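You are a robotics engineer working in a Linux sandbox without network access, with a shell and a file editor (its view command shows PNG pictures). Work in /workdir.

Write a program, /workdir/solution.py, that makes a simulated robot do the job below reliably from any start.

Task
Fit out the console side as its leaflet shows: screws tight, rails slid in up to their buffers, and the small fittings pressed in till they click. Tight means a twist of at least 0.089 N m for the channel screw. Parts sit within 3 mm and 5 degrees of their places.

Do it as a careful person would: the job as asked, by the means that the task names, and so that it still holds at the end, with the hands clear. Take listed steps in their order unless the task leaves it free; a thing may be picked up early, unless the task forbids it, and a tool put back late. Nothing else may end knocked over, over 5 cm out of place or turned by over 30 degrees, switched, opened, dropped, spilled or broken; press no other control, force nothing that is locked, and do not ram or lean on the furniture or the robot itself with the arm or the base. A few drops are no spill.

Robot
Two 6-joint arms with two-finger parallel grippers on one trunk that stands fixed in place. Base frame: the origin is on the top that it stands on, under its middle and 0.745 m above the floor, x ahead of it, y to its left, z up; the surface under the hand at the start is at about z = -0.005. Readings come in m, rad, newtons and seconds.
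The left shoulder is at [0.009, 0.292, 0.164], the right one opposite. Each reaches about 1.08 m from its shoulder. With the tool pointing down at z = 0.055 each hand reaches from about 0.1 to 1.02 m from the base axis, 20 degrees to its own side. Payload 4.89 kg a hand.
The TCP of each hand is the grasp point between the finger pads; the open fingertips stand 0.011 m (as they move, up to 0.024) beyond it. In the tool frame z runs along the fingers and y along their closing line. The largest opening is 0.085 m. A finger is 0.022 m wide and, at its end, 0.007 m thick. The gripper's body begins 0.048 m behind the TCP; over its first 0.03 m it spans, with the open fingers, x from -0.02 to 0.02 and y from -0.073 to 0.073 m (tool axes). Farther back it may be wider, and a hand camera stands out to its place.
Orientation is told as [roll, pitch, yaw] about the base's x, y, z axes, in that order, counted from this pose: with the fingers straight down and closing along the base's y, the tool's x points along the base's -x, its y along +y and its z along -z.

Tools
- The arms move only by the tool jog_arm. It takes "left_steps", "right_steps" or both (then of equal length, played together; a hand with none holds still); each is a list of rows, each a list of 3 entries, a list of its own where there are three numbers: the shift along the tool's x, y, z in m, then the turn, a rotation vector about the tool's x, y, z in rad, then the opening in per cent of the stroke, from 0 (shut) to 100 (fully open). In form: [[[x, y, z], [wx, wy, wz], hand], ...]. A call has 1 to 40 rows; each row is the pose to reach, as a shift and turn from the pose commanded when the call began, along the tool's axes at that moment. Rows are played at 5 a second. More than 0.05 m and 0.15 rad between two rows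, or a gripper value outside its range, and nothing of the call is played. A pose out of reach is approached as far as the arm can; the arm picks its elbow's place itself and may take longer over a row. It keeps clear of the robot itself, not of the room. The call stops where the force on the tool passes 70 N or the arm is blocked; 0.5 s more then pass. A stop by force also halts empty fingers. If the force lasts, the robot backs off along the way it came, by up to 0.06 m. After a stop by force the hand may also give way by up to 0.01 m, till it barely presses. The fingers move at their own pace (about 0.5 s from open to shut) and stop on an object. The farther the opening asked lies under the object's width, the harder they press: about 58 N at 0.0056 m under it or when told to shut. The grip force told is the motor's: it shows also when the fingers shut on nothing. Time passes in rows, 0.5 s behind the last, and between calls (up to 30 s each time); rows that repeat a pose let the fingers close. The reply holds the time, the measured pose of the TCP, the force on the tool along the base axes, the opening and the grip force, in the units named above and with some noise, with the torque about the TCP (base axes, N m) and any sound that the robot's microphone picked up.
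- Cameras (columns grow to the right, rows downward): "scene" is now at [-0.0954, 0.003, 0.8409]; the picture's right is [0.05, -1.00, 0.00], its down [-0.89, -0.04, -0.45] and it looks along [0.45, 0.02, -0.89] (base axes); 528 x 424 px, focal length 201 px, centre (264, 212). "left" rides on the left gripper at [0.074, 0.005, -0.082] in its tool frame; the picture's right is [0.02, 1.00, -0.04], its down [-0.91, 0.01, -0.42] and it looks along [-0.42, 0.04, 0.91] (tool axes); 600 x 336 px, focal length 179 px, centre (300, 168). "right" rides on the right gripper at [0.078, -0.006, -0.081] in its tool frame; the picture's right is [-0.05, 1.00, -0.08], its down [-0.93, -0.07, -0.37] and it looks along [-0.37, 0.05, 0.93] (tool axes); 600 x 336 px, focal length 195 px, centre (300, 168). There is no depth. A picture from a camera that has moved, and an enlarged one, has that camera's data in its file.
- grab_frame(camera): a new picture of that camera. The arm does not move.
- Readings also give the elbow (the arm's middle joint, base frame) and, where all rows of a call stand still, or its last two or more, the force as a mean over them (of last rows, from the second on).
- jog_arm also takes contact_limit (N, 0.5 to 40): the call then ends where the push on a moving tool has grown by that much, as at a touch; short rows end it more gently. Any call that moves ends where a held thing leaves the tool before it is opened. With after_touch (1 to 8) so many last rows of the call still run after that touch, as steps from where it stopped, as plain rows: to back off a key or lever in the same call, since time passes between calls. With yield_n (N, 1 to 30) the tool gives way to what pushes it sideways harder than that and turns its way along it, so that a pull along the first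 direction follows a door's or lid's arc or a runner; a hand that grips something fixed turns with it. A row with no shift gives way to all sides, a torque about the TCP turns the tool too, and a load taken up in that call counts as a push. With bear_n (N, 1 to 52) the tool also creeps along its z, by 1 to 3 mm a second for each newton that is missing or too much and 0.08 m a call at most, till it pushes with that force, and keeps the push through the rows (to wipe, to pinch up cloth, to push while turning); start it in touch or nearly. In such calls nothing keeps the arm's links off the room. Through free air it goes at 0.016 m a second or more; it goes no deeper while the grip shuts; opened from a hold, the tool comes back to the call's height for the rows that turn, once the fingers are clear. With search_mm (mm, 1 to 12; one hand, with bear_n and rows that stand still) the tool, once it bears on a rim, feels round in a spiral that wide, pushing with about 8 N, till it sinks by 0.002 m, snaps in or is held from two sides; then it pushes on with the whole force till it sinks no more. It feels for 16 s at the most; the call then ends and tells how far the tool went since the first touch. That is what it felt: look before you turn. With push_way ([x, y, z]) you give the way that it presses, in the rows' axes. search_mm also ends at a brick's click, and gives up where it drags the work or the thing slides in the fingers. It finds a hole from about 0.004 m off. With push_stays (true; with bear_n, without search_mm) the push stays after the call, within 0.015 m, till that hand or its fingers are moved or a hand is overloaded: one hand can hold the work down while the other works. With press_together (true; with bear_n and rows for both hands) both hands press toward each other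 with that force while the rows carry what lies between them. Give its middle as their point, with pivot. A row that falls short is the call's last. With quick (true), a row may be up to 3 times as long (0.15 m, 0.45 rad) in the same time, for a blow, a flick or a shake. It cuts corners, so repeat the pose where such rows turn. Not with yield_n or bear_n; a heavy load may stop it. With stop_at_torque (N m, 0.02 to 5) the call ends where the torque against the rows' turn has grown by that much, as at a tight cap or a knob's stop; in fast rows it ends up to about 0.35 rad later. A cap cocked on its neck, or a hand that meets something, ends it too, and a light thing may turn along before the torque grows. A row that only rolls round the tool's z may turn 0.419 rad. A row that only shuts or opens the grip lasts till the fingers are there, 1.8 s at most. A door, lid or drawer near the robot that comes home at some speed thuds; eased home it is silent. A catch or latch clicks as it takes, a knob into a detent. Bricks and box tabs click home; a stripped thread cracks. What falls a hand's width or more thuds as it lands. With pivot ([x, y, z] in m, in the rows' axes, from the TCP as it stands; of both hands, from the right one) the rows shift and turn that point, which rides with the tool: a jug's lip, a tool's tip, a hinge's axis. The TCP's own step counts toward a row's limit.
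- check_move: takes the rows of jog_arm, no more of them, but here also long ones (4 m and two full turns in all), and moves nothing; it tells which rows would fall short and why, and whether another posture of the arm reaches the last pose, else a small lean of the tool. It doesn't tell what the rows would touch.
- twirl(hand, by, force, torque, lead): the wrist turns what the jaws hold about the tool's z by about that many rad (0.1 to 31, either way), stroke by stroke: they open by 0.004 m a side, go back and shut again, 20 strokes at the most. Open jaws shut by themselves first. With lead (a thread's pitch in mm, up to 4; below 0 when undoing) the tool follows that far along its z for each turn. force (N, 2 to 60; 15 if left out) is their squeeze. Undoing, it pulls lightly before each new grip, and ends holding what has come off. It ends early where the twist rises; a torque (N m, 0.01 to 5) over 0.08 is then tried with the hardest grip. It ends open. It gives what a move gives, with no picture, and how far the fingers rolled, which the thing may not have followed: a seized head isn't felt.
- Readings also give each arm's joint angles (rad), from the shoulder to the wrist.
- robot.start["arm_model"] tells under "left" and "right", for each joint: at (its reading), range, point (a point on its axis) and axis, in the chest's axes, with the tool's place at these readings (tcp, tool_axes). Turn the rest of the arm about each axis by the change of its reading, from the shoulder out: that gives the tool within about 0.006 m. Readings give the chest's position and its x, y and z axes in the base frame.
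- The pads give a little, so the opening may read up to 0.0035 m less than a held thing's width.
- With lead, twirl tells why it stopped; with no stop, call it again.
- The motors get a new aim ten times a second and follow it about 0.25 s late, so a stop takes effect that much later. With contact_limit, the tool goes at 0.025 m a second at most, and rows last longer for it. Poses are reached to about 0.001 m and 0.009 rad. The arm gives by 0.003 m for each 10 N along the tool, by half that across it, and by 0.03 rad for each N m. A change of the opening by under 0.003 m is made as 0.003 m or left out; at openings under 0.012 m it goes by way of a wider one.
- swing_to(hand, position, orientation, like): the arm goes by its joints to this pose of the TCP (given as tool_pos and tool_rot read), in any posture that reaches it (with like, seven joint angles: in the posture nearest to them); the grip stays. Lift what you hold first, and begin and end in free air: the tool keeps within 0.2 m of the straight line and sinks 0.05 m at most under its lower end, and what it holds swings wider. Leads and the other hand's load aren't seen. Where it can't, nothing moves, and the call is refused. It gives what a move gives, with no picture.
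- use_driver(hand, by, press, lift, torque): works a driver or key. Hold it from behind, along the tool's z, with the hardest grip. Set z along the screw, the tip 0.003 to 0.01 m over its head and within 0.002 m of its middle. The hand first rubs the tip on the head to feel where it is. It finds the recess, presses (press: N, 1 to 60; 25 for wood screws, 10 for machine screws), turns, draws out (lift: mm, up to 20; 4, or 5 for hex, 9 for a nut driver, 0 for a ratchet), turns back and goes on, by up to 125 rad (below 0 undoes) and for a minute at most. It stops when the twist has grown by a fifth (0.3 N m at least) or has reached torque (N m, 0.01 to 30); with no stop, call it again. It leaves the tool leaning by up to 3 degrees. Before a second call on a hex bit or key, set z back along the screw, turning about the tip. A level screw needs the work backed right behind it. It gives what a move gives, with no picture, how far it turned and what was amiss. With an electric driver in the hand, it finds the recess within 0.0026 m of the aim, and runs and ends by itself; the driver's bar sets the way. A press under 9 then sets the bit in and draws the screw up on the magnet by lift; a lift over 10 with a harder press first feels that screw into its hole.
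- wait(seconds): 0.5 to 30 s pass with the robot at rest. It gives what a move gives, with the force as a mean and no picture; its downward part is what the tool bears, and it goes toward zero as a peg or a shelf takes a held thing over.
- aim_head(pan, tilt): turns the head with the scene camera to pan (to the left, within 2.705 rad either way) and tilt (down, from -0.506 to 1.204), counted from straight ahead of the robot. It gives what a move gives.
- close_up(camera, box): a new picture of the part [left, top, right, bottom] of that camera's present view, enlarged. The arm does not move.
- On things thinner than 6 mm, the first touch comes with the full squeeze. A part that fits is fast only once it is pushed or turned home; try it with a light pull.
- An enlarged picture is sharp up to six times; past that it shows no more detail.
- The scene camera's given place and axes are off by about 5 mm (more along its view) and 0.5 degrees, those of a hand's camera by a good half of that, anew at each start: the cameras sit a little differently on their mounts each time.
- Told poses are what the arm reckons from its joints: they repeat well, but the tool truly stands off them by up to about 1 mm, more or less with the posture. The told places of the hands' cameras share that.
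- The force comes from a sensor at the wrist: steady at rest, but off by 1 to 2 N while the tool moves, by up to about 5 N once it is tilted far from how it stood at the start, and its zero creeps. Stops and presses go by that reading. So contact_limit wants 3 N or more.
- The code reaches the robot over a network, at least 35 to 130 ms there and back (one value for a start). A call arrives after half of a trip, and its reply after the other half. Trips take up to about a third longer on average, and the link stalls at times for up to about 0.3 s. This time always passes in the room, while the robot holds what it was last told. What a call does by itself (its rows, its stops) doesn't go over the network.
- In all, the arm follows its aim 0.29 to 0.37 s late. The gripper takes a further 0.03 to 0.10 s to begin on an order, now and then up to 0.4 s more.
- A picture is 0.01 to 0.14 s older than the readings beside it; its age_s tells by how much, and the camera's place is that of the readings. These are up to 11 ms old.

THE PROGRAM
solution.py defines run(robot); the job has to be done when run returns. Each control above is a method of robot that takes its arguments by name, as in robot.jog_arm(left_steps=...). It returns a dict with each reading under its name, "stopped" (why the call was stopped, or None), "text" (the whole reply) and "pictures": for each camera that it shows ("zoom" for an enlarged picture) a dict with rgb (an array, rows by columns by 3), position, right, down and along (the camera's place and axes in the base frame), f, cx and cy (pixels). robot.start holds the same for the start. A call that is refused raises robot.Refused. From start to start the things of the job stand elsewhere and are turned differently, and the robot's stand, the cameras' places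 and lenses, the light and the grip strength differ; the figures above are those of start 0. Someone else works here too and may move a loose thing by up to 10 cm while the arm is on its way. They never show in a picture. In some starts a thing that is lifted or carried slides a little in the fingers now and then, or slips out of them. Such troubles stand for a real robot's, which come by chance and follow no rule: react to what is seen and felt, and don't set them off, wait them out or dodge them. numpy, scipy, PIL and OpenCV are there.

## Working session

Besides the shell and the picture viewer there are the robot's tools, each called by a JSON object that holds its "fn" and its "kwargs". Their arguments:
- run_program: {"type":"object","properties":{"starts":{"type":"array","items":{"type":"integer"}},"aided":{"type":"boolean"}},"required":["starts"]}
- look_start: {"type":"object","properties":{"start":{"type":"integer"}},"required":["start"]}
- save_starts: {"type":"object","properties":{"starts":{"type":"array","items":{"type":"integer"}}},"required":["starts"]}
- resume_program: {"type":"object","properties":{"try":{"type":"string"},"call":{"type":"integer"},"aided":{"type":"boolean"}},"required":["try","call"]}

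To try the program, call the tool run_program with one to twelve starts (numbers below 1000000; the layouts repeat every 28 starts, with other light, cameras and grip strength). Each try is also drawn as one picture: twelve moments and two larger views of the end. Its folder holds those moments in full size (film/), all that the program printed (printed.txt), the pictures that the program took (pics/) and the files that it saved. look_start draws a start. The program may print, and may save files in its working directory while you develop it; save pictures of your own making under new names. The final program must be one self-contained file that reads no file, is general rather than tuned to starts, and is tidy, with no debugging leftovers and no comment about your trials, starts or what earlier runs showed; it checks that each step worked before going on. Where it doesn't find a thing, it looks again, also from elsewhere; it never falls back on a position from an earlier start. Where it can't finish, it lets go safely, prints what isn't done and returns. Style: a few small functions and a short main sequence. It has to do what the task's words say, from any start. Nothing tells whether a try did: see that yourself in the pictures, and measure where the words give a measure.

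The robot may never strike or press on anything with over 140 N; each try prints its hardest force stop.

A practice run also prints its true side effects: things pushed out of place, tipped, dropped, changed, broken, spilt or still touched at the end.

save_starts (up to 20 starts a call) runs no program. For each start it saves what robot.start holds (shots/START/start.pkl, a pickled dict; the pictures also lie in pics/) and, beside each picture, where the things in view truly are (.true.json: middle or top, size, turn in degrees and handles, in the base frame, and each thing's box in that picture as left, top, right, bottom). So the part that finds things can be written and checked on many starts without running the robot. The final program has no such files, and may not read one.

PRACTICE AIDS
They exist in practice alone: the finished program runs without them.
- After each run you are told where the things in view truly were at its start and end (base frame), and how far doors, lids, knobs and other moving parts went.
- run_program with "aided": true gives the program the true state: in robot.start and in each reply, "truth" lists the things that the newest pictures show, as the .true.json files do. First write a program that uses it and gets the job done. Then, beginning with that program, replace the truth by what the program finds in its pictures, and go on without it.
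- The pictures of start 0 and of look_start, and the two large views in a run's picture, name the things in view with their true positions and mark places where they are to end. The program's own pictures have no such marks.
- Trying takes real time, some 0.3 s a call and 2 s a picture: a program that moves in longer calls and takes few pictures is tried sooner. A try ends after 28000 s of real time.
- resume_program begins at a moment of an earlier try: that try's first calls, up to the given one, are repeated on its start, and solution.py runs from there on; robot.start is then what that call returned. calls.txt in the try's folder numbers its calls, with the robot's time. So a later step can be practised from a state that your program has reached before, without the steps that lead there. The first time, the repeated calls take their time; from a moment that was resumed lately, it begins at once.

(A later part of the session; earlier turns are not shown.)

```bash
cd /workdir; head -30 runs/006*/printed.txt; grep -v "^\[" runs/006*/printed.txt
```

```text
[0.2 0.  0. ] [0. 0. 0.] 1 0 err [-0.3  0.1  0. ] [0. 0. 0.] [-0.377, -0.469, 0.0, 2.096, 1.627, 1.571, -0.377]
[0.2 0.  0. ] [0. 0. 0.] 1 0 err [-0.5  0.1  0. ] [0. 0. 0.] [-0.377, -0.469, 0.0, 2.096, 1.627, 1.571, -0.377]
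[0.2 0.  0. ] [0. 0. 0.] 1 0 err [-0.7  0.1  0.1] [0. 0. 0.] [-0.377, -0.469, 0.0, 2.096, 1.627, 1.571, -0.377]
[0.2 0.  0. ] [0. 0. 0.] 1 0 err [-0.1  0.1  0.1] [0. 0. 0.] [-0.379, -0.473, 0.0, 2.098, 1.625, 1.571, -0.379]
[0.2 0.  0. ] [0. 0. 0.] 1 0 err [-0.3  0.1  0.1] [0. 0. 0.] [-0.379, -0.473, 0.0, 2.098, 1.625, 1.571, -0.379]
[0.2 0.  0. ] [0. 0. 0.] 1 0 err [-0.5  0.1  0.1] [0. 0. 0.] [-0.379, -0.473, 0.0, 2.098, 1.625, 1.571, -0.379]
[0.2 0.  0. ] [0. 0. 0.] 1 0 err [-0.7  0.1  0.1] [0. 0. 0.] [-0.379, -0.473, 0.0, 2.098, 1.625, 1.571, -0.379]
[0.2 0.  0. ] [0. 0. 0.] 1 0 err [-0.9  0.1  0.1] [0. 0. 0.] [-0.379, -0.473, 0.0, 2.098, 1.625, 1.571, -0.379]
[0.2 0.  0. ] [0. 0. 0.] 1 0 err [0.1 0.  0. ] [0. 0. 0.] [-0.38, -0.476, 0.0, 2.1, 1.625, 1.571, -0.38]
[0.2 0.  0. ] [0. 0. 0.] 1 0 err [-0.2  0.   0. ] [0. 0. 0.] [-0.38, -0.476, 0.0, 2.1, 1.625, 1.571, -0.38]
[0.2 0.  0. ] [0. 0. 0.] 1 0 err [-0.4  0.   0. ] [0. 0. 0.] [-0.38, -0.476, 0.0, 2.1, 1.625, 1.571, -0.38]
[0.2 0.  0. ] [0. 0. 0.] 1 0 err [-0.6  0.   0. ] [0. 0. 0.] [-0.38, -0.476, 0.0, 2.1, 1.625, 1.571, -0.38]
[0.2 0.  0. ] [0. 0. 0.] 1 0 err [-0.8  0.   0. ] [0. 0. 0.] [-0.38, -0.476, 0.0, 2.1, 1.625, 1.571, -0.38]
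[0.2 0.  0. ] [0. 0. 0.] 1 0 err [ 0.  -0.3 -0.1] [0. 0. 0.] [-0.382, -0.478, 0.0, 2.101, 1.623, 1.571, -0.382]
[0.2 0.  0. ] [0. 0. 0.] 1 0 err [-0.2 -0.3  0. ] [0. 0. 0.] [-0.382, -0.478, 0.0, 2.101, 1.623, 1.571, -0.382]
[0.2 0.  0. ] [0. 0. 0.] 1 0 err [-0.4 -0.3 -0.1] [0. 0. 0.] [-0.382, -0.478, 0.0, 2.101, 1.623, 1.571, -0.382]
[0.2 0.  0. ] [0. 0. 0.] 1 0 err [-0.6 -0.3  0. ] [0. 0. 0.] [-0.382, -0.478, 0.0, 2.101, 1.623, 1.571, -0.382]
[0.2 0.  0. ] [0. 0. 0.] 1 0 err [-0.8 -0.3  0. ] [0. 0. 0.] [-0.382, -0.478, 0.0, 2.101, 1.623, 1.571, -0.382]
[0.2 0.  0. ] [0. 0. 0.] 1 0 err [ 0.2 -0.3  0.1] [0. 0. 0.] [-0.384, -0.482, 0.0, 2.103, 1.621, 1.571, -0.382]
[0.2 0.  0. ] [0. 0. 0.] 1 0 err [ 0.  -0.3  0.1] [0. 0. 0.] [-0.384, -0.482, 0.0, 2.103, 1.621, 1.571, -0.382]
[0.2 0.  0. ] [0. 0. 0.] 1 0 err [-0.2 -0.3  0.1] [0. 0. 0.] [-0.384, -0.482, 0.0, 2.103, 1.621, 1.571, -0.382]
[0.2 0.  0. ] [0. 0. 0.] 1 0 err [-0.4 -0.3  0.1] [0. 0. 0.] [-0.384, -0.482, 0.0, 2.103, 1.621, 1.571, -0.382]
[0.2 0.  0. ] [0. 0. 0.] 1 0 err [-0.6 -0.3  0.1] [0. 0. 0.] [-0.384, -0.483, 0.0, 2.103, 1.62, 1.571, -0.384]
[0.2 0.  0. ] [0. 0. 0.] 1 0 err [-0.4 -0.3  0.2] [0. 0. 0.] [-0.384, -0.483, 0.0, 2.103, 1.62, 1.571, -0.384]
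[0.2 0.  0. ] [0. 0. 0.] 1 0 err [-0.6 -0.2  0.2] [0. 0. 0.] [-0.384, -0.483, 0.0, 2.103, 1.62, 1.571, -0.384]
[0.  0.3 0. ] [0. 0. 0.] 1 0 err [-0.6 -0.6  0.2] [0. 0. 0.] [-0.384, -0.483, 0.0, 2.103, 1.62, 1.571, -0.384]
[0.  0.3 0. ] [0. 0. 0.] 1 0 err [-0.5  0.2  0.2] [0. 0. 0.] [-0.38, -0.483, 0.0, 2.103, 1.62, 1.571, -0.38]
[0.  0.3 0. ] [0. 0. 0.] 1 0 err [-0.5 -0.2  0.2] [0. 0. 0.] [-0.38, -0.483, 0.0, 2.103, 1.62, 1.571, -0.38]
[0.  0.3 0. ] [0. 0. 0.] 1 0 err [-0.5 -0.5  0.2] [0. 0. 0.] [-0.38, -0.483, 0.0, 2.103, 1.62, 1.571, -0.38]
[0.  0.  0.7] [0. 0. 0.] 1 0 err [-0.5 -0.5 -0.5] [0. 0. 0.] [-0.38, -0.483, 0.0, 2.103, 1.62, 1.571, -0.38]
time: 89.9
left_tool_pos: [0.5554, 0.0796, 0.2582]
left_tool_rot: [0.0, 0.0, 0.0]
left_contact_force: [-0.1, 0.3, -0.1]
left_ft_torque: [-0.04, -0.02, 0.01]
left_gripper_width: 0.0853
left_finger_force: 0.0
left_joint angles: [0.377, 0.241, 0.0, 1.525, 1.766, 1.571, 0.377]
left_elbow: [0.1521, 0.3762, 0.5769]
right_tool_pos: [0.3646, -0.4123, 0.3005]
right_tool_rot: [0.037, 0.078, -0.012]
right_contact_force: [0.5, 0.0, -0.5]
right_ft_torque: [0.03, 0.07, 0.0]
right_gripper_width: 0.0853
right_finger_force: 0.1
right_joint angles: [-0.431, -0.483, 0.0, 2.028, 1.459, 1.569, -0.419]
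right_elbow: [-0.1157, -0.3311, 0.5401]
right joints allow a turn about the tool's z of: [3.491, -2.618]
the right forearm leant on something, up to 28 N
chest position: [0.0001, -0.0, 0.1641]
chest axes: [[1.0, 0.0, 0.0], [0.0, 1.0, 0.0], [0.0, 0.0, 1.0]]
head pan, tilt: [0.047, 1.101]
stops so far: 1
stopped in row 2 (right hand): the arm was blocked; the commanded pose is now the measured one
time: 92.1
left_tool_pos: [0.5554, 0.0796, 0.2583]
left_tool_rot: [0.0, 0.0, 0.0]
left_contact_force: [0.2, 0.2, -0.1]
left_ft_torque: [-0.03, 0.03, 0.0]
left_gripper_width: 0.0853
left_finger_force: 0.1
left_joint angles: [0.377, 0.241, 0.0, 1.525, 1.766, 1.571, 0.377]
left_elbow: [0.1521, 0.3762, 0.5769]
right_tool_pos: [0.3581, -0.4162, 0.281]
right_tool_rot: [0.01, 0.085, -0.024]
right_contact_force: [0.4, 0.3, 0.0]
right_ft_torque: [-0.05, 0.05, 0.02]
right_gripper_width: 0.0853
right_finger_force: 0.0
right_joint angles: [-0.431, -0.496, 0.0, 2.086, 1.506, 1.595, -0.407]
right_elbow: [-0.1212, -0.329, 0.5379]
right joints allow a turn about the tool's z of: [3.316, -2.618]
chest position: [0.0001, -0.0, 0.1641]
chest axes: [[1.0, 0.0, 0.0], [0.0, 1.0, 0.0], [0.0, 0.0, 1.0]]
head pan, tilt: [0.047, 1.101]
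stops so far: 1
time: 94.3
left_tool_pos: [0.5554, 0.0796, 0.2583]
left_tool_rot: [0.0, 0.0, 0.0]
left_contact_force: [0.1, 0.4, 0.0]
left_ft_torque: [-0.05, 0.02, 0.0]
left_gripper_width: 0.0853
left_finger_force: 0.1
left_joint angles: [0.377, 0.241, 0.0, 1.525, 1.766, 1.571, 0.377]
left_elbow: [0.1521, 0.3762, 0.5769]
right_tool_pos: [0.3518, -0.4202, 0.2966]
right_tool_rot: [-0.005, 0.092, -0.01]
right_contact_force: [0.4, 0.4, -0.3]
right_ft_torque: [-0.05, 0.07, 0.0]
right_gripper_width: 0.0853
right_finger_force: 0.0
right_joint angles: [-0.438, -0.51, 0.0, 2.054, 1.463, 1.614, -0.426]
right_elbow: [-0.1251, -0.326, 0.5348]
right joints allow a turn about the tool's z of: [3.491, -2.618]
chest position: [0.0001, -0.0, 0.1641]
chest axes: [[1.0, 0.0, 0.0], [0.0, 1.0, 0.0], [0.0, 0.0, 1.0]]
head pan, tilt: [0.047, 1.101]
stops so far: 1
time: 97.2
left_tool_pos: [0.5554, 0.0796, 0.2583]
left_tool_rot: [0.0, 0.0, 0.0]
left_contact_force: [-0.1, 0.3, 0.1]
left_mean force: [0.05, 0.19, -0.12]
left_ft_torque: [-0.04, -0.01, -0.01]
left_gripper_width: 0.0853
left_finger_force: 0.0
left_joint angles: [0.377, 0.241, 0.0, 1.525, 1.766, 1.571, 0.377]
left_elbow: [0.1521, 0.3762, 0.5769]
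right_tool_pos: [0.3509, -0.4053, 0.2789]
right_tool_rot: [0.004, 0.092, 0.0]
right_contact_force: [0.2, -0.1, 0.0]
right_mean force: [0.43, 0.04, -0.32]
right_ft_torque: [0.02, 0.01, 0.02]
right_gripper_width: 0.0853
right_finger_force: 0.0
right_joint angles: [-0.398, -0.511, 0.0, 2.098, 1.499, 1.604, -0.394]
right_elbow: [-0.129, -0.3329, 0.5349]
right joints allow a turn about the tool's z of: [3.316, -2.618]
chest position: [0.0001, -0.0, 0.1641]
chest axes: [[1.0, 0.0, 0.0], [0.0, 1.0, 0.0], [0.0, 0.0, 1.0]]
head pan, tilt: [0.047, 1.101]
stops so far: 1
time: 100.0
left_tool_pos: [0.5554, 0.0796, 0.2583]
left_tool_rot: [0.0, 0.0, 0.0]
left_contact_force: [0.2, 0.1, -0.1]
left_mean force: [0.04, 0.2, -0.16]
left_ft_torque: [-0.01, 0.02, -0.01]
left_gripper_width: 0.0853
left_finger_force: 0.1
left_joint angles: [0.377, 0.241, 0.0, 1.525, 1.766, 1.571, 0.377]
left_elbow: [0.1521, 0.3762, 0.5769]
right_tool_pos: [0.3475, -0.4116, 0.2834]
right_tool_rot: [-0.021, 0.077, -0.003]
right_contact_force: [0.5, 0.2, -0.1]
right_mean force: [0.37, 0.23, -0.23]
right_ft_torque: [-0.03, 0.07, -0.01]
right_gripper_width: 0.0853
right_finger_force: 0.1
right_joint angles: [-0.408, -0.534, 0.0, 2.101, 1.506, 1.62, -0.405]
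right_elbow: [-0.135, -0.3279, 0.53]
right joints allow a turn about the tool's z of: [3.316, -2.618]
chest position: [0.0001, -0.0, 0.1641]
chest axes: [[1.0, 0.0, 0.0], [0.0, 1.0, 0.0], [0.0, 0.0, 1.0]]
head pan, tilt: [0.047, 1.101]
stops so far: 1
time: 102.8
left_tool_pos: [0.5554, 0.0796, 0.2583]
left_tool_rot: [0.0, 0.0, 0.0]
left_contact_force: [0.1, 0.3, -0.3]
left_mean force: [0.01, 0.21, -0.13]
left_ft_torque: [-0.04, 0.0, 0.0]
left_gripper_width: 0.0853
left_finger_force: 0.1
left_joint angles: [0.377, 0.241, 0.0, 1.525, 1.766, 1.571, 0.377]
left_elbow: [0.1521, 0.3762, 0.5769]
right_tool_pos: [0.3636, -0.3982, 0.2698]
right_tool_rot: [-0.003, 0.101, 0.018]
right_contact_force: [-0.2, 0.3, 0.1]
right_mean force: [0.16, 0.4, -0.02]
right_ft_torque: [-0.06, -0.04, 0.02]
right_gripper_width: 0.0853
right_finger_force: 0.1
right_joint angles: [-0.349, -0.464, 0.0, 2.096, 1.538, 1.611, -0.365]
right_elbow: [-0.1169, -0.348, 0.544]
right joints allow a turn about the tool's z of: [3.316, -2.618]
chest position: [0.0001, -0.0, 0.1641]
chest axes: [[1.0, 0.0, 0.0], [0.0, 1.0, 0.0], [0.0, 0.0, 1.0]]
head pan, tilt: [0.047, 1.101]
stops so far: 1
time: 105.6
left_tool_pos: [0.5554, 0.0796, 0.2583]
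left_tool_rot: [0.0, 0.0, 0.0]
left_contact_force: [0.0, 0.2, -0.2]
left_mean force: [0.01, 0.22, -0.13]
left_ft_torque: [-0.03, 0.0, 0.0]
left_gripper_width: 0.0853
left_finger_force: 0.1
left_joint angles: [0.377, 0.241, 0.0, 1.525, 1.766, 1.571, 0.377]
left_elbow: [0.1521, 0.3762, 0.5769]
right_tool_pos: [0.3706, -0.4123, 0.2716]
right_tool_rot: [-0.014, 0.087, 0.051]
right_contact_force: [0.1, 0.8, 0.0]
right_mean force: [0.11, 0.68, -0.05]
right_ft_torque: [-0.12, 0.01, 0.0]
right_gripper_width: 0.0853
right_finger_force: 0.0
right_joint angles: [-0.38, -0.457, 0.0, 2.093, 1.562, 1.62, -0.429]
right_elbow: [-0.1119, -0.344, 0.545]
right joints allow a turn about the tool's z of: [3.491, -2.618]
chest position: [0.0001, -0.0, 0.1641]
chest axes: [[1.0, 0.0, 0.0], [0.0, 1.0, 0.0], [0.0, 0.0, 1.0]]
head pan, tilt: [0.047, 1.101]
stops so far: 1
time: 107.6
left_tool_pos: [0.5553, 0.0796, 0.2583]
left_tool_rot: [0.0, 0.0, 0.0]
left_contact_force: [0.2, 0.2, -0.1]
left_ft_torque: [-0.03, 0.02, 0.0]
left_gripper_width: 0.0853
left_finger_force: 0.1
left_joint angles: [0.377, 0.241, 0.0, 1.525, 1.766, 1.571, 0.377]
left_elbow: [0.1521, 0.3762, 0.5769]
right_tool_pos: [0.3769, -0.4242, 0.2874]
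right_tool_rot: [-0.012, 0.087, 0.05]
right_contact_force: [0.0, 0.1, -0.7]
right_ft_torque: [-0.01, 0.0, 0.0]
right_gripper_width: 0.0853
right_finger_force: 0.1
right_joint angles: [-0.408, -0.442, 0.0, 2.044, 1.531, 1.62, -0.457]
right_elbow: [-0.104, -0.3409, 0.5479]
right joints allow a turn about the tool's z of: [3.491, -2.618]
chest position: [0.0001, -0.0, 0.1641]
chest axes: [[1.0, 0.0, 0.0], [0.0, 1.0, 0.0], [0.0, 0.0, 1.0]]
head pan, tilt: [0.047, 1.101]
stops so far: 1
time: 109.6
left_tool_pos: [0.5554, 0.0796, 0.2583]
left_tool_rot: [0.0, 0.0, 0.0]
left_contact_force: [-0.1, 0.2, -0.3]
left_ft_torque: [-0.03, -0.02, -0.01]
left_gripper_width: 0.0853
left_finger_force: 0.0
left_joint angles: [0.377, 0.241, 0.0, 1.525, 1.766, 1.571, 0.377]
left_elbow: [0.1521, 0.3762, 0.5769]
right_tool_pos: [0.3729, -0.4322, 0.281]
right_tool_rot: [-0.012, 0.087, 0.051]
right_contact_force: [0.3, 0.2, -0.5]
right_ft_torque: [-0.02, 0.06, 0.0]
right_gripper_width: 0.0853
right_finger_force: 0.0
right_joint angles: [-0.436, -0.452, 0.0, 2.066, 1.545, 1.623, -0.485]
right_elbow: [-0.105, -0.335, 0.5461]
right joints allow a turn about the tool's z of: [3.491, -2.443]
chest position: [0.0001, -0.0, 0.1641]
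chest axes: [[1.0, 0.0, 0.0], [0.0, 1.0, 0.0], [0.0, 0.0, 1.0]]
head pan, tilt: [0.047, 1.101]
stops so far: 1
time: 111.7
left_tool_pos: [0.5554, 0.0795, 0.2583]
left_tool_rot: [0.0, 0.0, 0.0]
left_contact_force: [0.1, 0.1, -0.2]
left_ft_torque: [-0.02, 0.01, -0.01]
left_gripper_width: 0.0853
left_finger_force: 0.2
left_joint angles: [0.377, 0.241, 0.0, 1.525, 1.766, 1.571, 0.377]
left_elbow: [0.1521, 0.3762, 0.5769]
right_tool_pos: [0.3845, -0.4133, 0.2841]
right_tool_rot: [-0.014, 0.088, 0.049]
right_contact_force: [0.2, 0.5, 0.0]
right_ft_torque: [-0.07, 0.01, 0.01]
right_gripper_width: 0.0853
right_finger_force: 0.0
right_joint angles: [-0.365, -0.419, 0.0, 2.039, 1.546, 1.62, -0.414]
right_elbow: [-0.0989, -0.352, 0.5517]
right joints allow a turn about the tool's z of: [3.316, -2.618]
chest position: [0.0001, -0.0, 0.1641]
chest axes: [[1.0, 0.0, 0.0], [0.0, 1.0, 0.0], [0.0, 0.0, 1.0]]
head pan, tilt: [0.047, 1.101]
stops so far: 1
time: 113.7
left_tool_pos: [0.5553, 0.0796, 0.2583]
left_tool_rot: [0.0, 0.0, 0.0]
left_contact_force: [0.2, 0.1, -0.1]
left_ft_torque: [-0.02, 0.02, -0.01]
left_gripper_width: 0.0853
left_finger_force: 0.1
left_joint angles: [0.377, 0.241, 0.0, 1.525, 1.766, 1.571, 0.377]
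left_elbow: [0.1521, 0.3762, 0.5769]
right_tool_pos: [0.3989, -0.4083, 0.2656]
right_tool_rot: [-0.014, 0.089, 0.051]
right_contact_force: [0.0, -0.1, -0.2]
right_ft_torque: [0.01, 0.0, 0.0]
right_gripper_width: 0.0853
right_finger_force: 0.1
right_joint angles: [-0.337, -0.372, 0.0, 2.059, 1.609, 1.616, -0.384]
right_elbow: [-0.0829, -0.3629, 0.56]
right joints allow a turn about the tool's z of: [3.316, -2.618]
chest position: [0.0001, -0.0, 0.1641]
chest axes: [[1.0, 0.0, 0.0], [0.0, 1.0, 0.0], [0.0, 0.0, 1.0]]
head pan, tilt: [0.047, 1.101]
stops so far: 1
```

```bash
cd /workdir
mkdir -p src; cat > src/a_base.py <<'EOF'
"""Fits out the console side: channels, screws, buffers, rails, catches, clips, dowels.

Poses are 4 x 4 matrices in the base frame. Lengths are in millimetres, save at the robot's interface.
"""
import itertools

import cv2
import numpy as np
from scipy.optimize import least_squares
from scipy.spatial.transform import Rotation


class Trouble(Exception):
    """A step did not work out."""


# ---------------------------------------------------------------- geometry

def shift(x=0.0, y=0.0, z=0.0):
    pose = np.eye(4)
    pose[:3, 3] = x, y, z
    return pose


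def turn(x=0.0, y=0.0, z=0.0):
    """A turn by a rotation vector in degrees."""
    pose = np.eye(4)
    pose[:3, :3] = cv2.Rodrigues(np.radians([x, y, z]))[0]
    return pose


def from_six(six):
    return shift(*six[:3]) @ turn(*six[3:])


def to_six(pose):
    return np.r_[pose[:3, 3], Rotation.from_matrix(pose[:3, :3]).as_rotvec(degrees=True)]


def apply(pose, points):
    return np.asarray(points, float) @ pose[:3, :3].T + pose[:3, 3]


def gap(a, b):
    """Distance and angle between two poses."""
    six = to_six(inv(a) @ b)
    return norm(six[:3]), norm(six[3:])


def heading(pose):
    return np.degrees(np.arctan2(pose[1, 0], pose[0, 0]))


def at_height(pose, z):
    return shift(z=z - pose[2, 3]) @ pose


inv, norm = np.linalg.inv, np.linalg.norm
DOWN = np.diag([-1.0, 1.0, -1.0, 1.0])  # the tool pointing down, its camera on the -x side


# ---------------------------------------------------------------- pictures

class View:
    """A picture with the pose of its camera."""

    def __init__(self, picture, correction=np.eye(4)):
        self.rgb = np.asarray(picture["rgb"], np.float32)
        self.f = picture["f"]
        self.centre = np.array([picture["cx"], picture["cy"]]) - 0.5
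        self.size = np.array(self.rgb.shape[1::-1])
        axes = np.column_stack([picture[k] for k in ("right", "down", "along")])
        self.told = shift(*1000 * np.asarray(picture["position"]))
        self.told[:3, :3] = Rotation.from_matrix(axes).as_matrix()
        self.pose = self.told @ correction

    def project(self, points):
        local = apply(inv(self.pose), points)
        return self.centre + self.f * local[..., :2] / np.maximum(local[..., 2:], 1.0)

    def on_level(self, pixels, z):
        """Where the rays through the pixels meet the level z."""
        flat = (np.asarray(pixels) - self.centre) / self.f
        rays = flat @ self.pose[:3, :2].T + self.pose[:3, 2]
        return self.pose[:3, 3] + rays * (z - self.pose[2, 3]) / np.minimum(rays[..., 2:], -1e-3)

    def shows(self, pixels, margin=2):
        return np.all((pixels >= margin) & (pixels <= self.size - 1 - margin), axis=-1)

    def box_round(self, points, margin):
        """The box to enlarge so that it shows the points, six times at the most."""
        pixels = np.clip(self.project(points).reshape(-1, 2), 0, self.size)
        low, high = pixels.min(0) - margin, pixels.max(0) + margin
        half = self.size * np.clip(((high - low) / self.size).max(), 1 / 6, 1) / 2
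        middle = np.clip((low + high) / 2, half, self.size - half)
        return [int(round(v)) for v in (*(middle - half), *(middle + half))]


# ---------------------------------------------------------------- hands

STROKE = 85.0


class Hand:
    """One arm with its gripper and its camera."""

    def __init__(self, robot, name):
        self.robot, self.name = robot, name
        self.reply = robot.start
        self.aim = self.pose
        self.opening = STROKE
        self.wide = View(robot.start["pictures"][name])
        self.mount = inv(self.pose) @ self.wide.told
        self.correction = np.eye(4)

    def read(self, what):
        return np.asarray(self.reply[f"{self.name}_{what}"], float)

    @property
    def pose(self):
        pose = shift(*1000 * self.read("tool_pos"))
        pose[:3, :3] = Rotation.from_euler("xyz", self.read("tool_rot")).as_matrix()
        return pose @ DOWN

    @property
    def width(self):
        return 1000 * float(self.read("gripper_width"))

    def rows(self, poses, step, spin=8.0):
        """Rows that lead from the commanded pose through the poses, `step` mm apart at the most."""
        rows, last = [], self.aim
        for pose in poses:
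            six = to_six(inv(last) @ pose)
            count = int(max(norm(six[:3]) / step, norm(six[3:]) / spin)) + 1
            for k in range(1, count + 1):
                row = to_six(inv(self.aim) @ last @ from_six(six * k / count))
                rows.append([(row[:3] / 1000).tolist(), np.radians(row[3:]).tolist(), 100 * self.opening / STROKE])
            last = pose
        return rows

    def jog(self, *poses, step=35.0, **options):
        """Goes through the poses in one call, and tells why it stopped early, if it did."""
        self.reply = self.robot.jog_arm(**{f"{self.name}_steps": self.rows(poses, step)}, **options)
        if self.reply["stopped"] or "bear_n" in options or "yield_n" in options:
            self.aim = self.pose
        else:
            self.aim = poses[-1]
        return self.reply["stopped"]

    def move(self, pose, step=35.0):
        """Goes to the pose through free air."""
        for _ in range(3):
            if self.jog(pose, step=step):
                raise Trouble(f"the {self.name} arm was {self.reply['stopped']}")
            distance, angle = gap(pose, self.pose)
            if distance < 1.3 and angle < 0.8:
                self.aim = pose @ from_six(0.3 * to_six(inv(pose) @ self.pose))
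                return
            self.aim = self.pose
        raise Trouble(f"the {self.name} arm does not get to its aim")

    def rest(self):
        """Lets the arm settle, and gives the force on the tool."""
        self.reply = self.robot.wait(seconds=0.5)
        return self.read("mean force")

    def grip(self, opening):
        self.opening = float(np.clip(opening, 0, STROKE))
        self.jog(self.aim, self.aim)

    def look(self, points=None, margin=8):
        """A picture from the hand's camera, enlarged round the points if there are any."""
        self.wide.pose = self.pose @ self.mount @ self.correction
        box = None if points is None else self.wide.box_round(points, margin)
        if box is None or box[2] - box[0] > 0.9 * self.wide.size[0]:
            picture = self.robot.grab_frame(camera=self.name)["pictures"][self.name]
        else:
            picture = self.robot.close_up(camera=self.name, box=box)["pictures"]["zoom"]
        return View(picture, self.correction)


EOF
cat > src/b_panel.py <<'EOF'
# ---------------------------------------------------------------- the panel
# Its frame lies in the middle of its top face, with x toward the edge that takes the clips.

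LANES = (-45.0, 45.0)
DOWEL_HOLES = [(x, y) for y in (107.0, -107.0) for x in (-110.0, 0.0, 110.0)]
PEG_X, SCREW_X, CLIP_X = (-131.0, 64.0), (-91.0, 24.0), 131.0
HOLES = np.array([(x, y, 0.0) for x, y in DOWEL_HOLES]
                 + [(x, y, 0.0) for y in LANES for x in PEG_X + SCREW_X]
                 + [(CLIP_X, y + side, 0.0) for y in LANES for side in (-10, 10)])
PANEL_TOP = 42.0  # over the bench


def dark_spots(view):
    """The middles of the dark spots that have bright ground all round them."""
    grey = view.rgb.mean(2)
    ground = cv2.morphologyEx(cv2.GaussianBlur(grey, (0, 0), 1.0), cv2.MORPH_CLOSE, np.ones((31, 31)))
    dark = (grey < 0.75 * ground) & (ground > 0.7 * np.percentile(grey, 98))
    _, labels, boxes, _ = cv2.connectedComponentsWithStats(dark.astype(np.uint8))
    spots = []
    for label, (x, y, w, h, area) in enumerate(boxes):
        if area < max(3, 0.4 * w * h) or not view.shows(np.array([[x, y], [x + w, y + h]]), 6).all():
            continue
        window = np.s_[y - 6:y + h + 6, x - 6:x + w + 6]
        away = cv2.distanceTransform((labels[window] != label).astype(np.uint8), cv2.DIST_L2, 3)
        ring = grey[window][(away > 2.5) & (away < 5)]
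        weight = np.clip(1.86 - 2 * grey[window] / np.median(ring), 0, 1) * (away < 2.5)
        if np.percentile(ring, 2) > 0.8 * np.median(ring) and weight.sum() > 1:
            rows, columns = np.mgrid[window]
            spots.append([np.average(columns, weights=weight), np.average(rows, weights=weight)])
    return np.reshape(spots, (-1, 2))


def match_pattern(pattern, points, tolerance, stretch):
    """Lays a flat pattern over the points. Gives the indices of the pairs that meet, in both."""
    model, seen = pattern[:, 0] + 1j * pattern[:, 1], points[:, 0] + 1j * points[:, 1]
    first, second = np.nonzero(~np.eye(len(seen), dtype=bool))
    best, pairs = 0.0, (np.zeros(0, int), np.zeros(0, int))
    for a, b in itertools.combinations(model, 2):
        factor = (seen[second] - seen[first]) / (b - a)
        fits = abs(abs(factor) - 1) < stretch
        if abs(b - a) < 60 or not fits.any():
            continue
        laid = seen[first[fits], None] + factor[fits, None] * (model - a)
        misses = abs(laid[:, :, None] - seen)
        scores = np.clip(1 - (misses.min(2) / tolerance) ** 2, 0, 1).sum(1)
        if scores.max() > best:
            best, miss = scores.max(), misses[scores.argmax()]
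            met = np.flatnonzero(miss.min(1) < tolerance)
            pairs = met, miss.argmin(1)[met]
    return pairs


def lay_flat(pattern, points):
    """The level pose that brings the pattern's points nearest to the given ones."""
    a, b = (pattern - pattern.mean(0)) @ [1, 1j, 0], (points - points.mean(0)) @ [1, 1j, 0]
    return shift(*points.mean(0)) @ turn(z=np.angle(np.vdot(a, b), deg=True)) @ shift(*-pattern.mean(0))


def panel_holes(view, z):
    """The panel's holes that the view shows, in the panel's frame, and their pixels."""
    spots = dark_spots(view)[:80]
    holes, seen = match_pattern(HOLES, view.on_level(spots, z), 3.0, 0.1)
    return HOLES[holes], spots[seen]


def find_panel(robot):
    """The panel's rough pose, from the head camera."""
    z = PANEL_TOP - 5
    for pan in (None, 0.0, 0.5, -0.5):
        if pan is not None:
            robot.aim_head(pan=pan, tilt=1.1)
        wide = View(robot.grab_frame(camera="scene")["pictures"]["scene"])
        places = np.array([(x, y, z) for x in range(200, 520, 20) for y in range(-300, 320, 20)], float)
        square = np.array([(x, y, 0) for x in range(-100, 101, 25) for y in range(-125, 126, 25)])
        pixels = wide.project(places[:, None] + square).astype(np.float32)
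        whiteness = cv2.remap(wide.rgb.min(2), pixels, None, cv2.INTER_LINEAR).mean(1)
        box = wide.box_round(places[whiteness.argmax()] + 1.4 * square, 2)
        view = View(robot.close_up(camera="scene", box=box)["pictures"]["zoom"])
        holes, pixels = panel_holes(view, z)
        if len(holes) >= 11:
            return lay_flat(holes, view.on_level(pixels, z))
    raise Trouble("the console side is not to be seen")


def calibrate(hand, panel):
    """Views the panel's holes from several sides, corrects the hand's camera, and gives the panel's pose."""
    sightings, mounts = [], []
    for x, y, z, roll, pitch, yaw in ((60, 0, 150, 0, 0, 0), (0, -30, 90, 0, 0, 80), (10, 0, 85, 22, 0, 30),
                                      (0, 0, 85, 0, -20, 0), (30, 0, 90, 0, 20, 0), (10, 0, 85, -22, 0, -30),
                                      (0, 30, 90, 0, 0, -80), (20, 0, 60, 0, 0, 0)):
        hand.move(shift(*panel[:3, 3] + (x, y, z)) @ turn(roll, pitch) @ turn(z=yaw) @ DOWN)
        hand.rest()
        view = hand.look()
        holes, pixels = panel_holes(view, panel[2, 3])
        mounts.append(to_six(inv(hand.mount) @ inv(hand.pose) @ view.told))
        if len(holes) >= 6 and gap(lay_flat(holes, view.on_level(pixels, panel[2, 3])), panel)[1] < 5:
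            sightings.append((view, holes, pixels))
    if len(sightings) < 5:
        raise Trouble(f"the {hand.name} camera does not make out the panel's holes")

    def misses(x):
        errors = [x[:3] / 30, x[3:6] / 3]
        for view, holes, pixels in sightings:
            view.pose = view.told @ from_six(x[:6])
            errors.append((view.project(apply(panel @ shift(*x[6:9]) @ turn(z=x[9]), holes)) - pixels).ravel())
        return np.concatenate(errors)

    x = least_squares(misses, least_squares(misses, np.zeros(10), loss="soft_l1").x, loss="cauchy", f_scale=0.4).x
    hand.correction = from_six(x[:6])
    hand.mount = hand.mount @ from_six(np.mean(mounts, axis=0))
    return panel @ shift(*x[6:9]) @ turn(z=x[9])


EOF
cat > dev/common.py <<'EOF'
# ---- dev helpers
import pickle as _pk
from PIL import Image as _Im
np.set_printoptions(precision=2,suppress=True,linewidth=200)
TRUTH={}
def things(r):
    t=r.get('truth')
    return [] if t is None else (t['things'] if isinstance(t,dict) else t)
def extra(r):
    return ' | '.join(l for l in r['text'].split('\n') if not l.startswith(('time:','left_','right_','chest','head pan','left joints','right joints','stops so far')))
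def six(p): return np.r_[p[:3,3],Rotation.from_matrix(p[:3,:3]).as_euler('xyz',degrees=True)]
def savepic(name,v): _Im.fromarray(v.rgb.astype(np.uint8)).save(name+'.png')
def pack(v): return dict(rgb=v.rgb.astype(np.uint8),f=v.f,centre=v.centre,size=v.size,told=v.told,pose=v.pose)
class Spy:
    def __init__(s,robot): s._r=robot; s.start=robot.start; s.Refused=robot.Refused; s.T=list(things(robot.start)); s.n=0; s.now=[]
    def __getattr__(s,k):
        f=getattr(s._r,k)
        def g(**kw):
            s.n+=1
            r=f(**kw)
            if r.get('pictures'):
                s.now=things(r)
                for x in s.now:
                    s.T=[y for y in s.T if not (y['name']==x['name'] and norm(np.array(y['centre'])-x['centre'])<.006)]+[x]
            return r
        return g
    def where(s,name):
        return [shift(*1000*np.array(x['centre']))@turn(z=x['yaw']) for x in sorted(s.T,key=lambda x:x['centre'][0] if 'runner' in name and 'buf' not in name else -x['centre'][1]) if x['name']==name]
EOF
cat > build.sh <<'EOF'
#!/bin/bash
# build.sh [dev main]
cd /workdir; cat src/*.py > solution.py
if [ -n "$1" ]; then cat dev/common.py "$@" >> solution.py; fi
python3 -m py_compile solution.py
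EOF
chmod +x build.sh
cat > dev/m_parts.py <<'EOF'
def run(robot):
    robot=Spy(robot); L,R=Hand(robot,'left'),Hand(robot,'right'); D={}
    panel=find_panel(robot); print(six(panel))
    R.move(shift(330,-280,300)@DOWN)
    L.move(at_height(shift(*panel[:3,3])@DOWN,L.pose[2,3]))
    pl=calibrate(L,panel); print(six(pl),to_six(L.correction))
    L.move(shift(330,300,200)@DOWN)
    R.move(at_height(shift(*panel[:3,3])@DOWN,R.pose[2,3]))
    pr=calibrate(R,panel); print(six(pr),to_six(R.correction), robot.n)
    r=robot.check_move(right_steps=[[[0.01,0,0],[0,0,0],100]]); print(r.keys(),r['text'])
    r=robot.check_move(right_steps=R.rows([shift(170,-400,60)@DOWN],1000,400)); print({k:v for k,v in r.items() if k!='truth'})
    R.move(shift(330,-130,250)@turn(z=90)@turn(y=-65)@DOWN); R.rest()
    cam=R.pose@R.mount@R.correction; print(cam)
    def shot(n,h,pts):
        v=h.look(pts); savepic(n,v); D[n]=dict(v=pack(v),L=L.pose,R=R.pose,w=L.width)
    bench=pl[2,3]-42
    for name,k,w,top in (('runner channel',1,45,13.5),('runner rail',0,38,14)):
        P=at_height(robot.where(name)[k],bench+9)
        G=P@shift(z=3+21)@DOWN
        L.move(shift(z=80)@G); L.grip(w+12); L.move(shift(z=20)@G); print(L.jog(G,contact_limit=6)); L.grip(0); print(L.width,L.read('finger_force'))
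        G=L.pose; H=inv(G)@P; D[name]=H
        L.move(shift(z=150)@G); L.rest(); shot(name[7:]+'_own',L,None)
        half=125 if w==45 else 114
        c=cam[:3,3]
        for tag,yaw,end in (('nose',-90,1),('side',0,1),('obl',-45,1),('tailside',0,-1),('tail',90,-1)):
            d=110 if abs(yaw)>40 else 210
            Q=shift(c[0]+(60*end if yaw==0 else 0),c[1]+d,c[2]-6)@turn(z=yaw)@shift(-end*half)
            L.move(shift(y=100)@Q@inv(H)); L.move(Q@inv(H)); L.rest(); R.rest()
            shot(name[7:]+'_'+tag,R,apply(Q,[(end*half,-24,-3),(end*half,24,20),(end*(half-25),0,0)]))
            if tag=='side': shot(name[7:]+'_wide',R,None)
            L.move(shift(y=100)@Q@inv(H))
        L.move(shift(330,300,200)@DOWN)
        L.move(shift(z=100)@G); L.move(shift(z=8)@G); L.jog(G,contact_limit=5); L.grip(w+12); L.move(shift(z=100)@G)
    _pk.dump(D,open('D.pkl','wb'))
EOF
./build.sh dev/m_parts.py
```

```text
(no output)
```

{"fn": "run_program", "kwargs": {"starts": [0], "aided": true}}

```text
start 0: the program crashed; ended at 75 s after 63 calls; force stops 0; side effects: none; picture: runs/007_start0/film.png
truly, at the start (base frame, m): runner channel middle [0.22, 0.39, 0.007], turned -83.0 degrees; runner rail middle [0.395, 0.377, 0.017], turned -75.0 degrees; runner channel middle [0.287, 0.389, 0.007], turned -85.0 degrees; runner rail middle [0.462, 0.373, 0.017], turned -77.0 degrees; runner buffer middle [0.293, -0.17, 0.021], turned -91.0 degrees; release catch middle [0.336, -0.221, 0.016], turned -91.0 degrees; panel clip middle [0.291, -0.28, 0.016], turned -1.0 degrees; runner buffer middle [0.292, -0.21, 0.021], turned -90.0 degrees; release catch middle [0.334, -0.311, 0.016], turned -91.0 degrees; panel clip middle [0.289, -0.345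, 0.016], turned -1.0 degrees; channel screw middle [0.245, -0.189, 0.013], turned -91.0 degrees; channel screw middle [0.244, -0.239, 0.013], turned -91.0 degrees; channel screw middle [0.242, -0.289, 0.013], turned -91.0 degrees; channel screw middle [0.241, -0.339, 0.013], turned -91.0 degrees; fluted dowel middle [0.202, -0.163, 0.014], turned -91.0 degrees; fluted dowel middle [0.201, -0.203, 0.014], turned -91.0 degrees
truly, at the end (base frame, m): runner channel middle [0.22, 0.39, 0.007], turned -83.0 degrees; runner rail middle [0.395, 0.377, 0.017], turned -75.0 degrees; runner channel middle [0.287, 0.389, 0.007], turned -85.0 degrees; runner rail middle [0.462, 0.373, 0.017], turned -77.0 degrees; runner buffer middle [0.293, -0.17, 0.021], turned -91.0 degrees; release catch middle [0.336, -0.221, 0.016], turned -91.0 degrees; panel clip middle [0.291, -0.28, 0.016], turned -1.0 degrees; panel clip middle [0.289, -0.345, 0.016], turned -1.0 degrees; electric cross screwdriver middle [0.456, -0.266, 0.154], turned -121.0 degrees; cross screwdriver middle [0.5, -0.194, 0.096], turned -121.0 degrees; tool block middle [0.479, -0.229, 0.03], turned -121.0 degrees; console side middle [0.322, 0.049, 0.028], turned -91.0 degrees; cross screwdriver middle [0.317, 0.758, 0.096], turned -91.0 degrees; console side leaflet middle [0.601, 0.111, 0.127], turned -99.0 degrees; tool block middle [0.318, 0.799, 0.03], turned -91.0 degrees
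truly, parts that move: electric cross screwdriver shaft turns from 0 (shut) to 360 (open) degrees: 0.1 at the start, 0.1 to 0.1 on the way, 0.1 at the end
[321.81  44.96  37.     0.     0.   -91.18]
[321.43  49.46  36.29   0.     0.   -91.2 ] [-0.13  0.54  0.7  -0.03 -0.19 -0.17]
[321.65  49.45  36.53   0.     0.   -91.31] [-1.46  1.05 -3.12  0.14  0.14 -0.26] 54
dict_keys(['stopped', 'text', 'every row is in reach', 'truth', 'pictures']) every row is in reach
{'stopped': None, 'text': "right hand would fall short: row 1 (row 1: the arm would meet the robot's body; short by 0.15 m and 0.0 rad; no clear posture reaches the last pose from here)", 'right hand would fall short': "row 1 (row 1: the arm would meet the robot's body; short by 0.15 m and 0.0 rad; no clear posture reaches the last pose from here)", 'pictures': {}}
[[  -1.      0.07   -0.05  336.99]
 [  -0.05    0.07    1.   -238.55]
 [   0.07    1.     -0.06  215.74]
 [   0.      0.      0.      1.  ]]
Traceback (most recent call last):
  File "solution.py", line 342, in run
    L.move(shift(z=80)@G); L.grip(w+12); L.move(shift(z=20)@G); print(L.jog(G,contact_limit=6)); L.grip(0); print(L.width,L.read('finger_force'))
                                         ~~~~~~^^^^^^^^^^^^^^^
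  File "solution.py", line 160, in move
    raise Trouble(f"the {self.name} arm does not get to its aim")
<run_path>.Trouble: the left arm does not get to its aim
```

```bash
cd /workdir; cat >> dev/common.py <<'EOF'
VERBOSE=[0]
_jog=Hand.jog
def _vjog(s,*poses,**kw):
    r=_jog(s,*poses,**kw)
    e=to_six(inv(poses[-1])@s.pose); x=extra(s.reply)
    if VERBOSE[0]>1 or (VERBOSE[0] and (x or norm(e[:3])>1.3 or norm(e[3:])>.8 or len(kw)>1)):
        print(' #%d'%s.robot.n,s.name[0],six(s.pose)[[0,1,2,5]].round(1),'e',e.round(1),'F',s.read('contact_force'),'w',round(s.width,1),{k:v for k,v in kw.items() if k!='step'} or '',x.replace('the force on the tool changed by as much as was asked; the commanded pose now lies on the row\'s line, as far along as the tool got','touch')[:330])
    return r
Hand.jog=_vjog
EOF
sed -i 's/    bench=pl\[2,3\]-42/    bench=pl[2,3]-42; VERBOSE[0]=2/' dev/m_parts.py; ./build.sh dev/m_parts.py
```

```text
(no output)
```

{"fn": "run_program", "kwargs": {"starts": [0], "aided": true}}

```text
start 0: the program crashed; ended at 75 s after 63 calls; force stops 0; side effects: none; picture: runs/008_start0/film.png
truly, at the start (base frame, m): runner channel middle [0.22, 0.39, 0.007], turned -83.0 degrees; runner rail middle [0.395, 0.377, 0.017], turned -75.0 degrees; runner channel middle [0.287, 0.389, 0.007], turned -85.0 degrees; runner rail middle [0.462, 0.373, 0.017], turned -77.0 degrees; runner buffer middle [0.293, -0.17, 0.021], turned -91.0 degrees; release catch middle [0.336, -0.221, 0.016], turned -91.0 degrees; panel clip middle [0.291, -0.28, 0.016], turned -1.0 degrees; runner buffer middle [0.292, -0.21, 0.021], turned -90.0 degrees; release catch middle [0.334, -0.311, 0.016], turned -91.0 degrees; panel clip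 middle [0.289, -0.345, 0.016], turned -1.0 degrees; channel screw middle [0.245, -0.189, 0.013], turned -91.0 degrees; channel screw middle [0.244, -0.239, 0.013], turned -91.0 degrees; channel screw middle [0.242, -0.289, 0.013], turned -91.0 degrees; channel screw middle [0.241, -0.339, 0.013], turned -91.0 degrees; fluted dowel middle [0.202, -0.163, 0.014], turned -91.0 degrees; fluted dowel middle [0.201, -0.203, 0.014], turned -91.0 degrees
truly, at the end (base frame, m): runner channel middle [0.22, 0.39, 0.007], turned -83.0 degrees; runner rail middle [0.395, 0.377, 0.017], turned -75.0 degrees; runner channel middle [0.287, 0.389, 0.007], turned -85.0 degrees; runner rail middle [0.462, 0.373, 0.017], turned -77.0 degrees; runner buffer middle [0.293, -0.17, 0.021], turned -91.0 degrees; release catch middle [0.336, -0.221, 0.016], turned -91.0 degrees; panel clip middle [0.291, -0.28, 0.016], turned -1.0 degrees; panel clip middle [0.289, -0.345, 0.016], turned -1.0 degrees; electric cross screwdriver middle [0.456, -0.266, 0.154], turned -121.0 degrees; cross screwdriver middle [0.5, -0.194, 0.096], turned -121.0 degrees; tool block middle [0.479, -0.229, 0.03], turned -121.0 degrees; console side middle [0.322, 0.049, 0.028], turned -91.0 degrees; cross screwdriver middle [0.317, 0.758, 0.096], turned -91.0 degrees; console side leaflet middle [0.601, 0.111, 0.127], turned -99.0 degrees; tool block middle [0.318, 0.799, 0.03], turned -91.0 degrees
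truly, parts that move: electric cross screwdriver shaft turns from 0 (shut) to 360 (open) degrees: 0.1 at the start, 0.1 to 0.1 on the way, 0.1 at the end
[321.81  44.96  37.     0.     0.   -91.18]
[321.53  49.45  36.23   0.     0.   -91.19] [-0.32  0.59  0.81 -0.02 -0.15 -0.16]
[321.48  49.47  36.45   0.     0.   -91.28] [-1.39  0.91 -3.1   0.14  0.14 -0.29] 54
dict_keys(['stopped', 'text', 'every row is in reach', 'truth', 'pictures']) every row is in reach
{'stopped': None, 'text': "right hand would fall short: row 1 (row 1: the arm would meet the robot's body; short by 0.15 m and 0.0 rad; no clear posture reaches the last pose from here)", 'right hand would fall short': "row 1 (row 1: the arm would meet the robot's body; short by 0.15 m and 0.0 rad; no clear posture reaches the last pose from here)", 'pictures': {}}
[[  -1.      0.07   -0.05  337.37]
 [  -0.05    0.07    1.   -239.63]
 [   0.07    1.     -0.06  214.86]
 [   0.      0.      0.      1.  ]]
 #59 l [287.2 389.1 107.2  95.1] e [ 0.1  0.2  0.  -0.  -0.1 -0.1] F [0.5 0.2 0. ] w 85.3  
 #60 l [286.7 389.2 107.2  95.1] e [ 0.2 -0.3  0.  -0.1 -0.1 -0.1] F [0.7 0.4 0.7] w 57.2  
 #61 l [286.3 389.5  50.2  95.1] e [ 0.6 -0.7 -3.  -0.  -0.1 -0.1] F [0.8 0.2 0. ] w 57.2  
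 #62 l [286.2 389.4  50.2  95.1] e [ 0.5 -0.8 -3.  -0.1 -0.1 -0.1] F [0.8 0.2 0.1] w 57.2  left hand out of reach, approached as far as the arm can: row 1 (row 1: the arm would meet the robot's body; short by 0.003 m and 0.0 rad)
 #63 l [286.2 389.4  50.2  95.1] e [ 0.5 -0.8 -3.  -0.  -0.1 -0.1] F [1.1 0.3 0.1] w 57.2  left hand out of reach, approached as far as the arm can: row 1 (row 1: the arm would meet the robot's body; short by 0.003 m and 0.0 rad)
Traceback (most recent call last):
  File "solution.py", line 351, in run
    L.move(shift(z=80)@G); L.grip(w+12); L.move(shift(z=20)@G); print(L.jog(G,contact_limit=6)); L.grip(0); print(L.width,L.read('finger_force'))
                                         ~~~~~~^^^^^^^^^^^^^^^
  File "solution.py", line 160, in move
    raise Trouble(f"the {self.name} arm does not get to its aim")
<run_path>.Trouble: the left arm does not get to its aim
```

```bash
cd /workdir; cat > dev/m_reach.py <<'EOF'
import re
def run(robot):
    robot=Spy(robot); L,R=Hand(robot,'left'),Hand(robot,'right')
    R.move(shift(330,-300,300)@DOWN); L.move(shift(400,380,260)@DOWN)
    def row(h,p,op=30):
        r=to_six(inv(h.aim)@p); return [(r[:3]/1000).tolist(),np.radians(r[3:]).tolist(),op]
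    out=open('reach.txt','w')
    for h,sg in((L,1),(R,-1)):
        for az in (-20,0,30,70):
            for z in (30,60,120,220):
                o=[]
                for yaw in (-135,-90,-45,0,45,90,135):
                    rs=np.arange(330,125,-10.)
                    P=[shift(60+r*np.cos(np.radians(az)),sg*(420-r*np.sin(np.radians(az))),z)@turn(z=yaw)@DOWN for r in rs]
                    t=robot.check_move(**{h.name+'_steps':[row(h,p) for p in P]})['text']
                    print(h.name,az,z,yaw,t,file=out)
                    m=re.search(r'rows? (\d+)',t); o.append(int(rs[int(m.group(1))-1]) if m else 0)
                print(h.name,az,z,o)
    for h,p in((R,(197,-363,45)),(R,(200,-283,45)),(R,(241,-339,220)),(R,(289,-345,45)),(L,(220,390,28)),(L,(220,300,28)),(L,(197,-363,45)),(L,(288,-520,45)),(R,(220,390,28))):
        for yaw in(0,90,-90):
            print(h.name,p,yaw,robot.check_move(**{h.name+'_steps':[row(h,shift(330,p[1]*.5,120)@turn(z=yaw)@DOWN),row(h,shift(*p)@turn(z=yaw)@DOWN)]})['text'],file=out)
EOF
./build.sh dev/m_reach.py
```

```text
(no output)
```

{"fn": "run_program", "kwargs": {"starts": [0]}}

```text
start 0: the program ran to its end; ended at 22 s after 253 calls; force stops 0; side effects: none; picture: runs/009_start0/film.png
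truly, at the start (base frame, m): runner channel middle [0.22, 0.39, 0.007], turned -83.0 degrees; runner rail middle [0.395, 0.377, 0.017], turned -75.0 degrees; runner channel middle [0.287, 0.389, 0.007], turned -85.0 degrees; runner rail middle [0.462, 0.373, 0.017], turned -77.0 degrees; runner buffer middle [0.293, -0.17, 0.021], turned -91.0 degrees; release catch middle [0.336, -0.221, 0.016], turned -91.0 degrees; panel clip middle [0.291, -0.28, 0.016], turned -1.0 degrees; runner buffer middle [0.292, -0.21, 0.021], turned -90.0 degrees; release catch middle [0.334, -0.311, 0.016], turned -91.0 degrees; panel clip middle [0.289, -0.345, 0.016], turned -1.0 degrees; channel screw middle [0.245, -0.189, 0.013], turned -91.0 degrees; channel screw middle [0.244, -0.239, 0.013], turned -91.0 degrees; channel screw middle [0.242, -0.289, 0.013], turned -91.0 degrees; channel screw middle [0.241, -0.339, 0.013], turned -91.0 degrees; fluted dowel middle [0.202, -0.163, 0.014], turned -91.0 degrees; fluted dowel middle [0.201, -0.203, 0.014], turned -91.0 degrees
truly, at the end (base frame, m): runner channel middle [0.22, 0.39, 0.007], turned -83.0 degrees; runner rail middle [0.395, 0.377, 0.017], turned -75.0 degrees; runner channel middle [0.287, 0.389, 0.007], turned -85.0 degrees; runner rail middle [0.462, 0.373, 0.017], turned -77.0 degrees; runner buffer middle [0.293, -0.17, 0.021], turned -91.0 degrees; release catch middle [0.336, -0.221, 0.016], turned -91.0 degrees; panel clip middle [0.291, -0.28, 0.016], turned -1.0 degrees; runner buffer middle [0.292, -0.21, 0.021], turned -90.0 degrees; release catch middle [0.334, -0.311, 0.016], turned -91.0 degrees; panel clip middle [0.289, -0.345, 0.016], turned -1.0 degrees; fluted dowel middle [0.202,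 -0.163, 0.014], turned -91.0 degrees; fluted dowel middle [0.201, -0.203, 0.014], turned -91.0 degrees; fluted dowel middle [0.2, -0.243, 0.014], turned -91.0 degrees; fluted dowel middle [0.2, -0.283, 0.014], turned -91.0 degrees; fluted dowel middle [0.199, -0.323, 0.014], turned -91.0 degrees; fluted dowel middle [0.198, -0.363, 0.014], turned -91.0 degrees
left -20 30 [330, 240, 240, 240, 240, 240, 240]
left -20 60 [330, 210, 210, 210, 220, 210, 210]
left -20 120 [330, 190, 200, 200, 200, 200, 200]
left -20 220 [330, 180, 180, 180, 180, 180, 180]
left 0 30 [240, 240, 240, 240, 240, 240, 240]
left 0 60 [210, 210, 210, 210, 220, 210, 210]
left 0 120 [190, 190, 200, 190, 200, 190, 200]
left 0 220 [190, 190, 190, 190, 190, 190, 190]
left 30 30 [240, 240, 240, 240, 240, 240, 240]
left 30 60 [210, 210, 210, 220, 210, 210, 210]
left 30 120 [180, 200, 200, 200, 190, 200, 200]
left 30 220 [150, 170, 170, 160, 150, 170, 170]
left 70 30 [240, 240, 240, 240, 240, 240, 330]
left 70 60 [210, 210, 220, 210, 210, 210, 330]
left 70 120 [200, 200, 200, 200, 200, 200, 330]
left 70 220 [170, 170, 160, 150, 170, 170, 330]
right -20 30 [240, 240, 240, 240, 240, 240, 330]
right -20 60 [210, 210, 220, 210, 210, 210, 330]
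right -20 120 [200, 200, 200, 200, 200, 190, 330]
right -20 220 [180, 180, 180, 180, 180, 180, 330]
right 0 30 [240, 240, 240, 240, 240, 240, 240]
right 0 60 [210, 210, 220, 210, 210, 210, 210]
right 0 120 [200, 190, 200, 190, 200, 190, 190]
right 0 220 [200, 200, 200, 200, 200, 200, 190]
right 30 30 [240, 240, 240, 240, 240, 240, 240]
right 30 60 [210, 210, 210, 220, 210, 210, 210]
right 30 120 [200, 200, 190, 200, 200, 210, 180]
right 30 220 [170, 180, 150, 160, 170, 180, 150]
right 70 30 [330, 240, 240, 240, 240, 240, 240]
right 70 60 [330, 210, 210, 210, 220, 210, 210]
right 70 120 [330, 200, 200, 200, 200, 200, 200]
right 70 220 [330, 170, 170, 150, 160, 170, 170]
```

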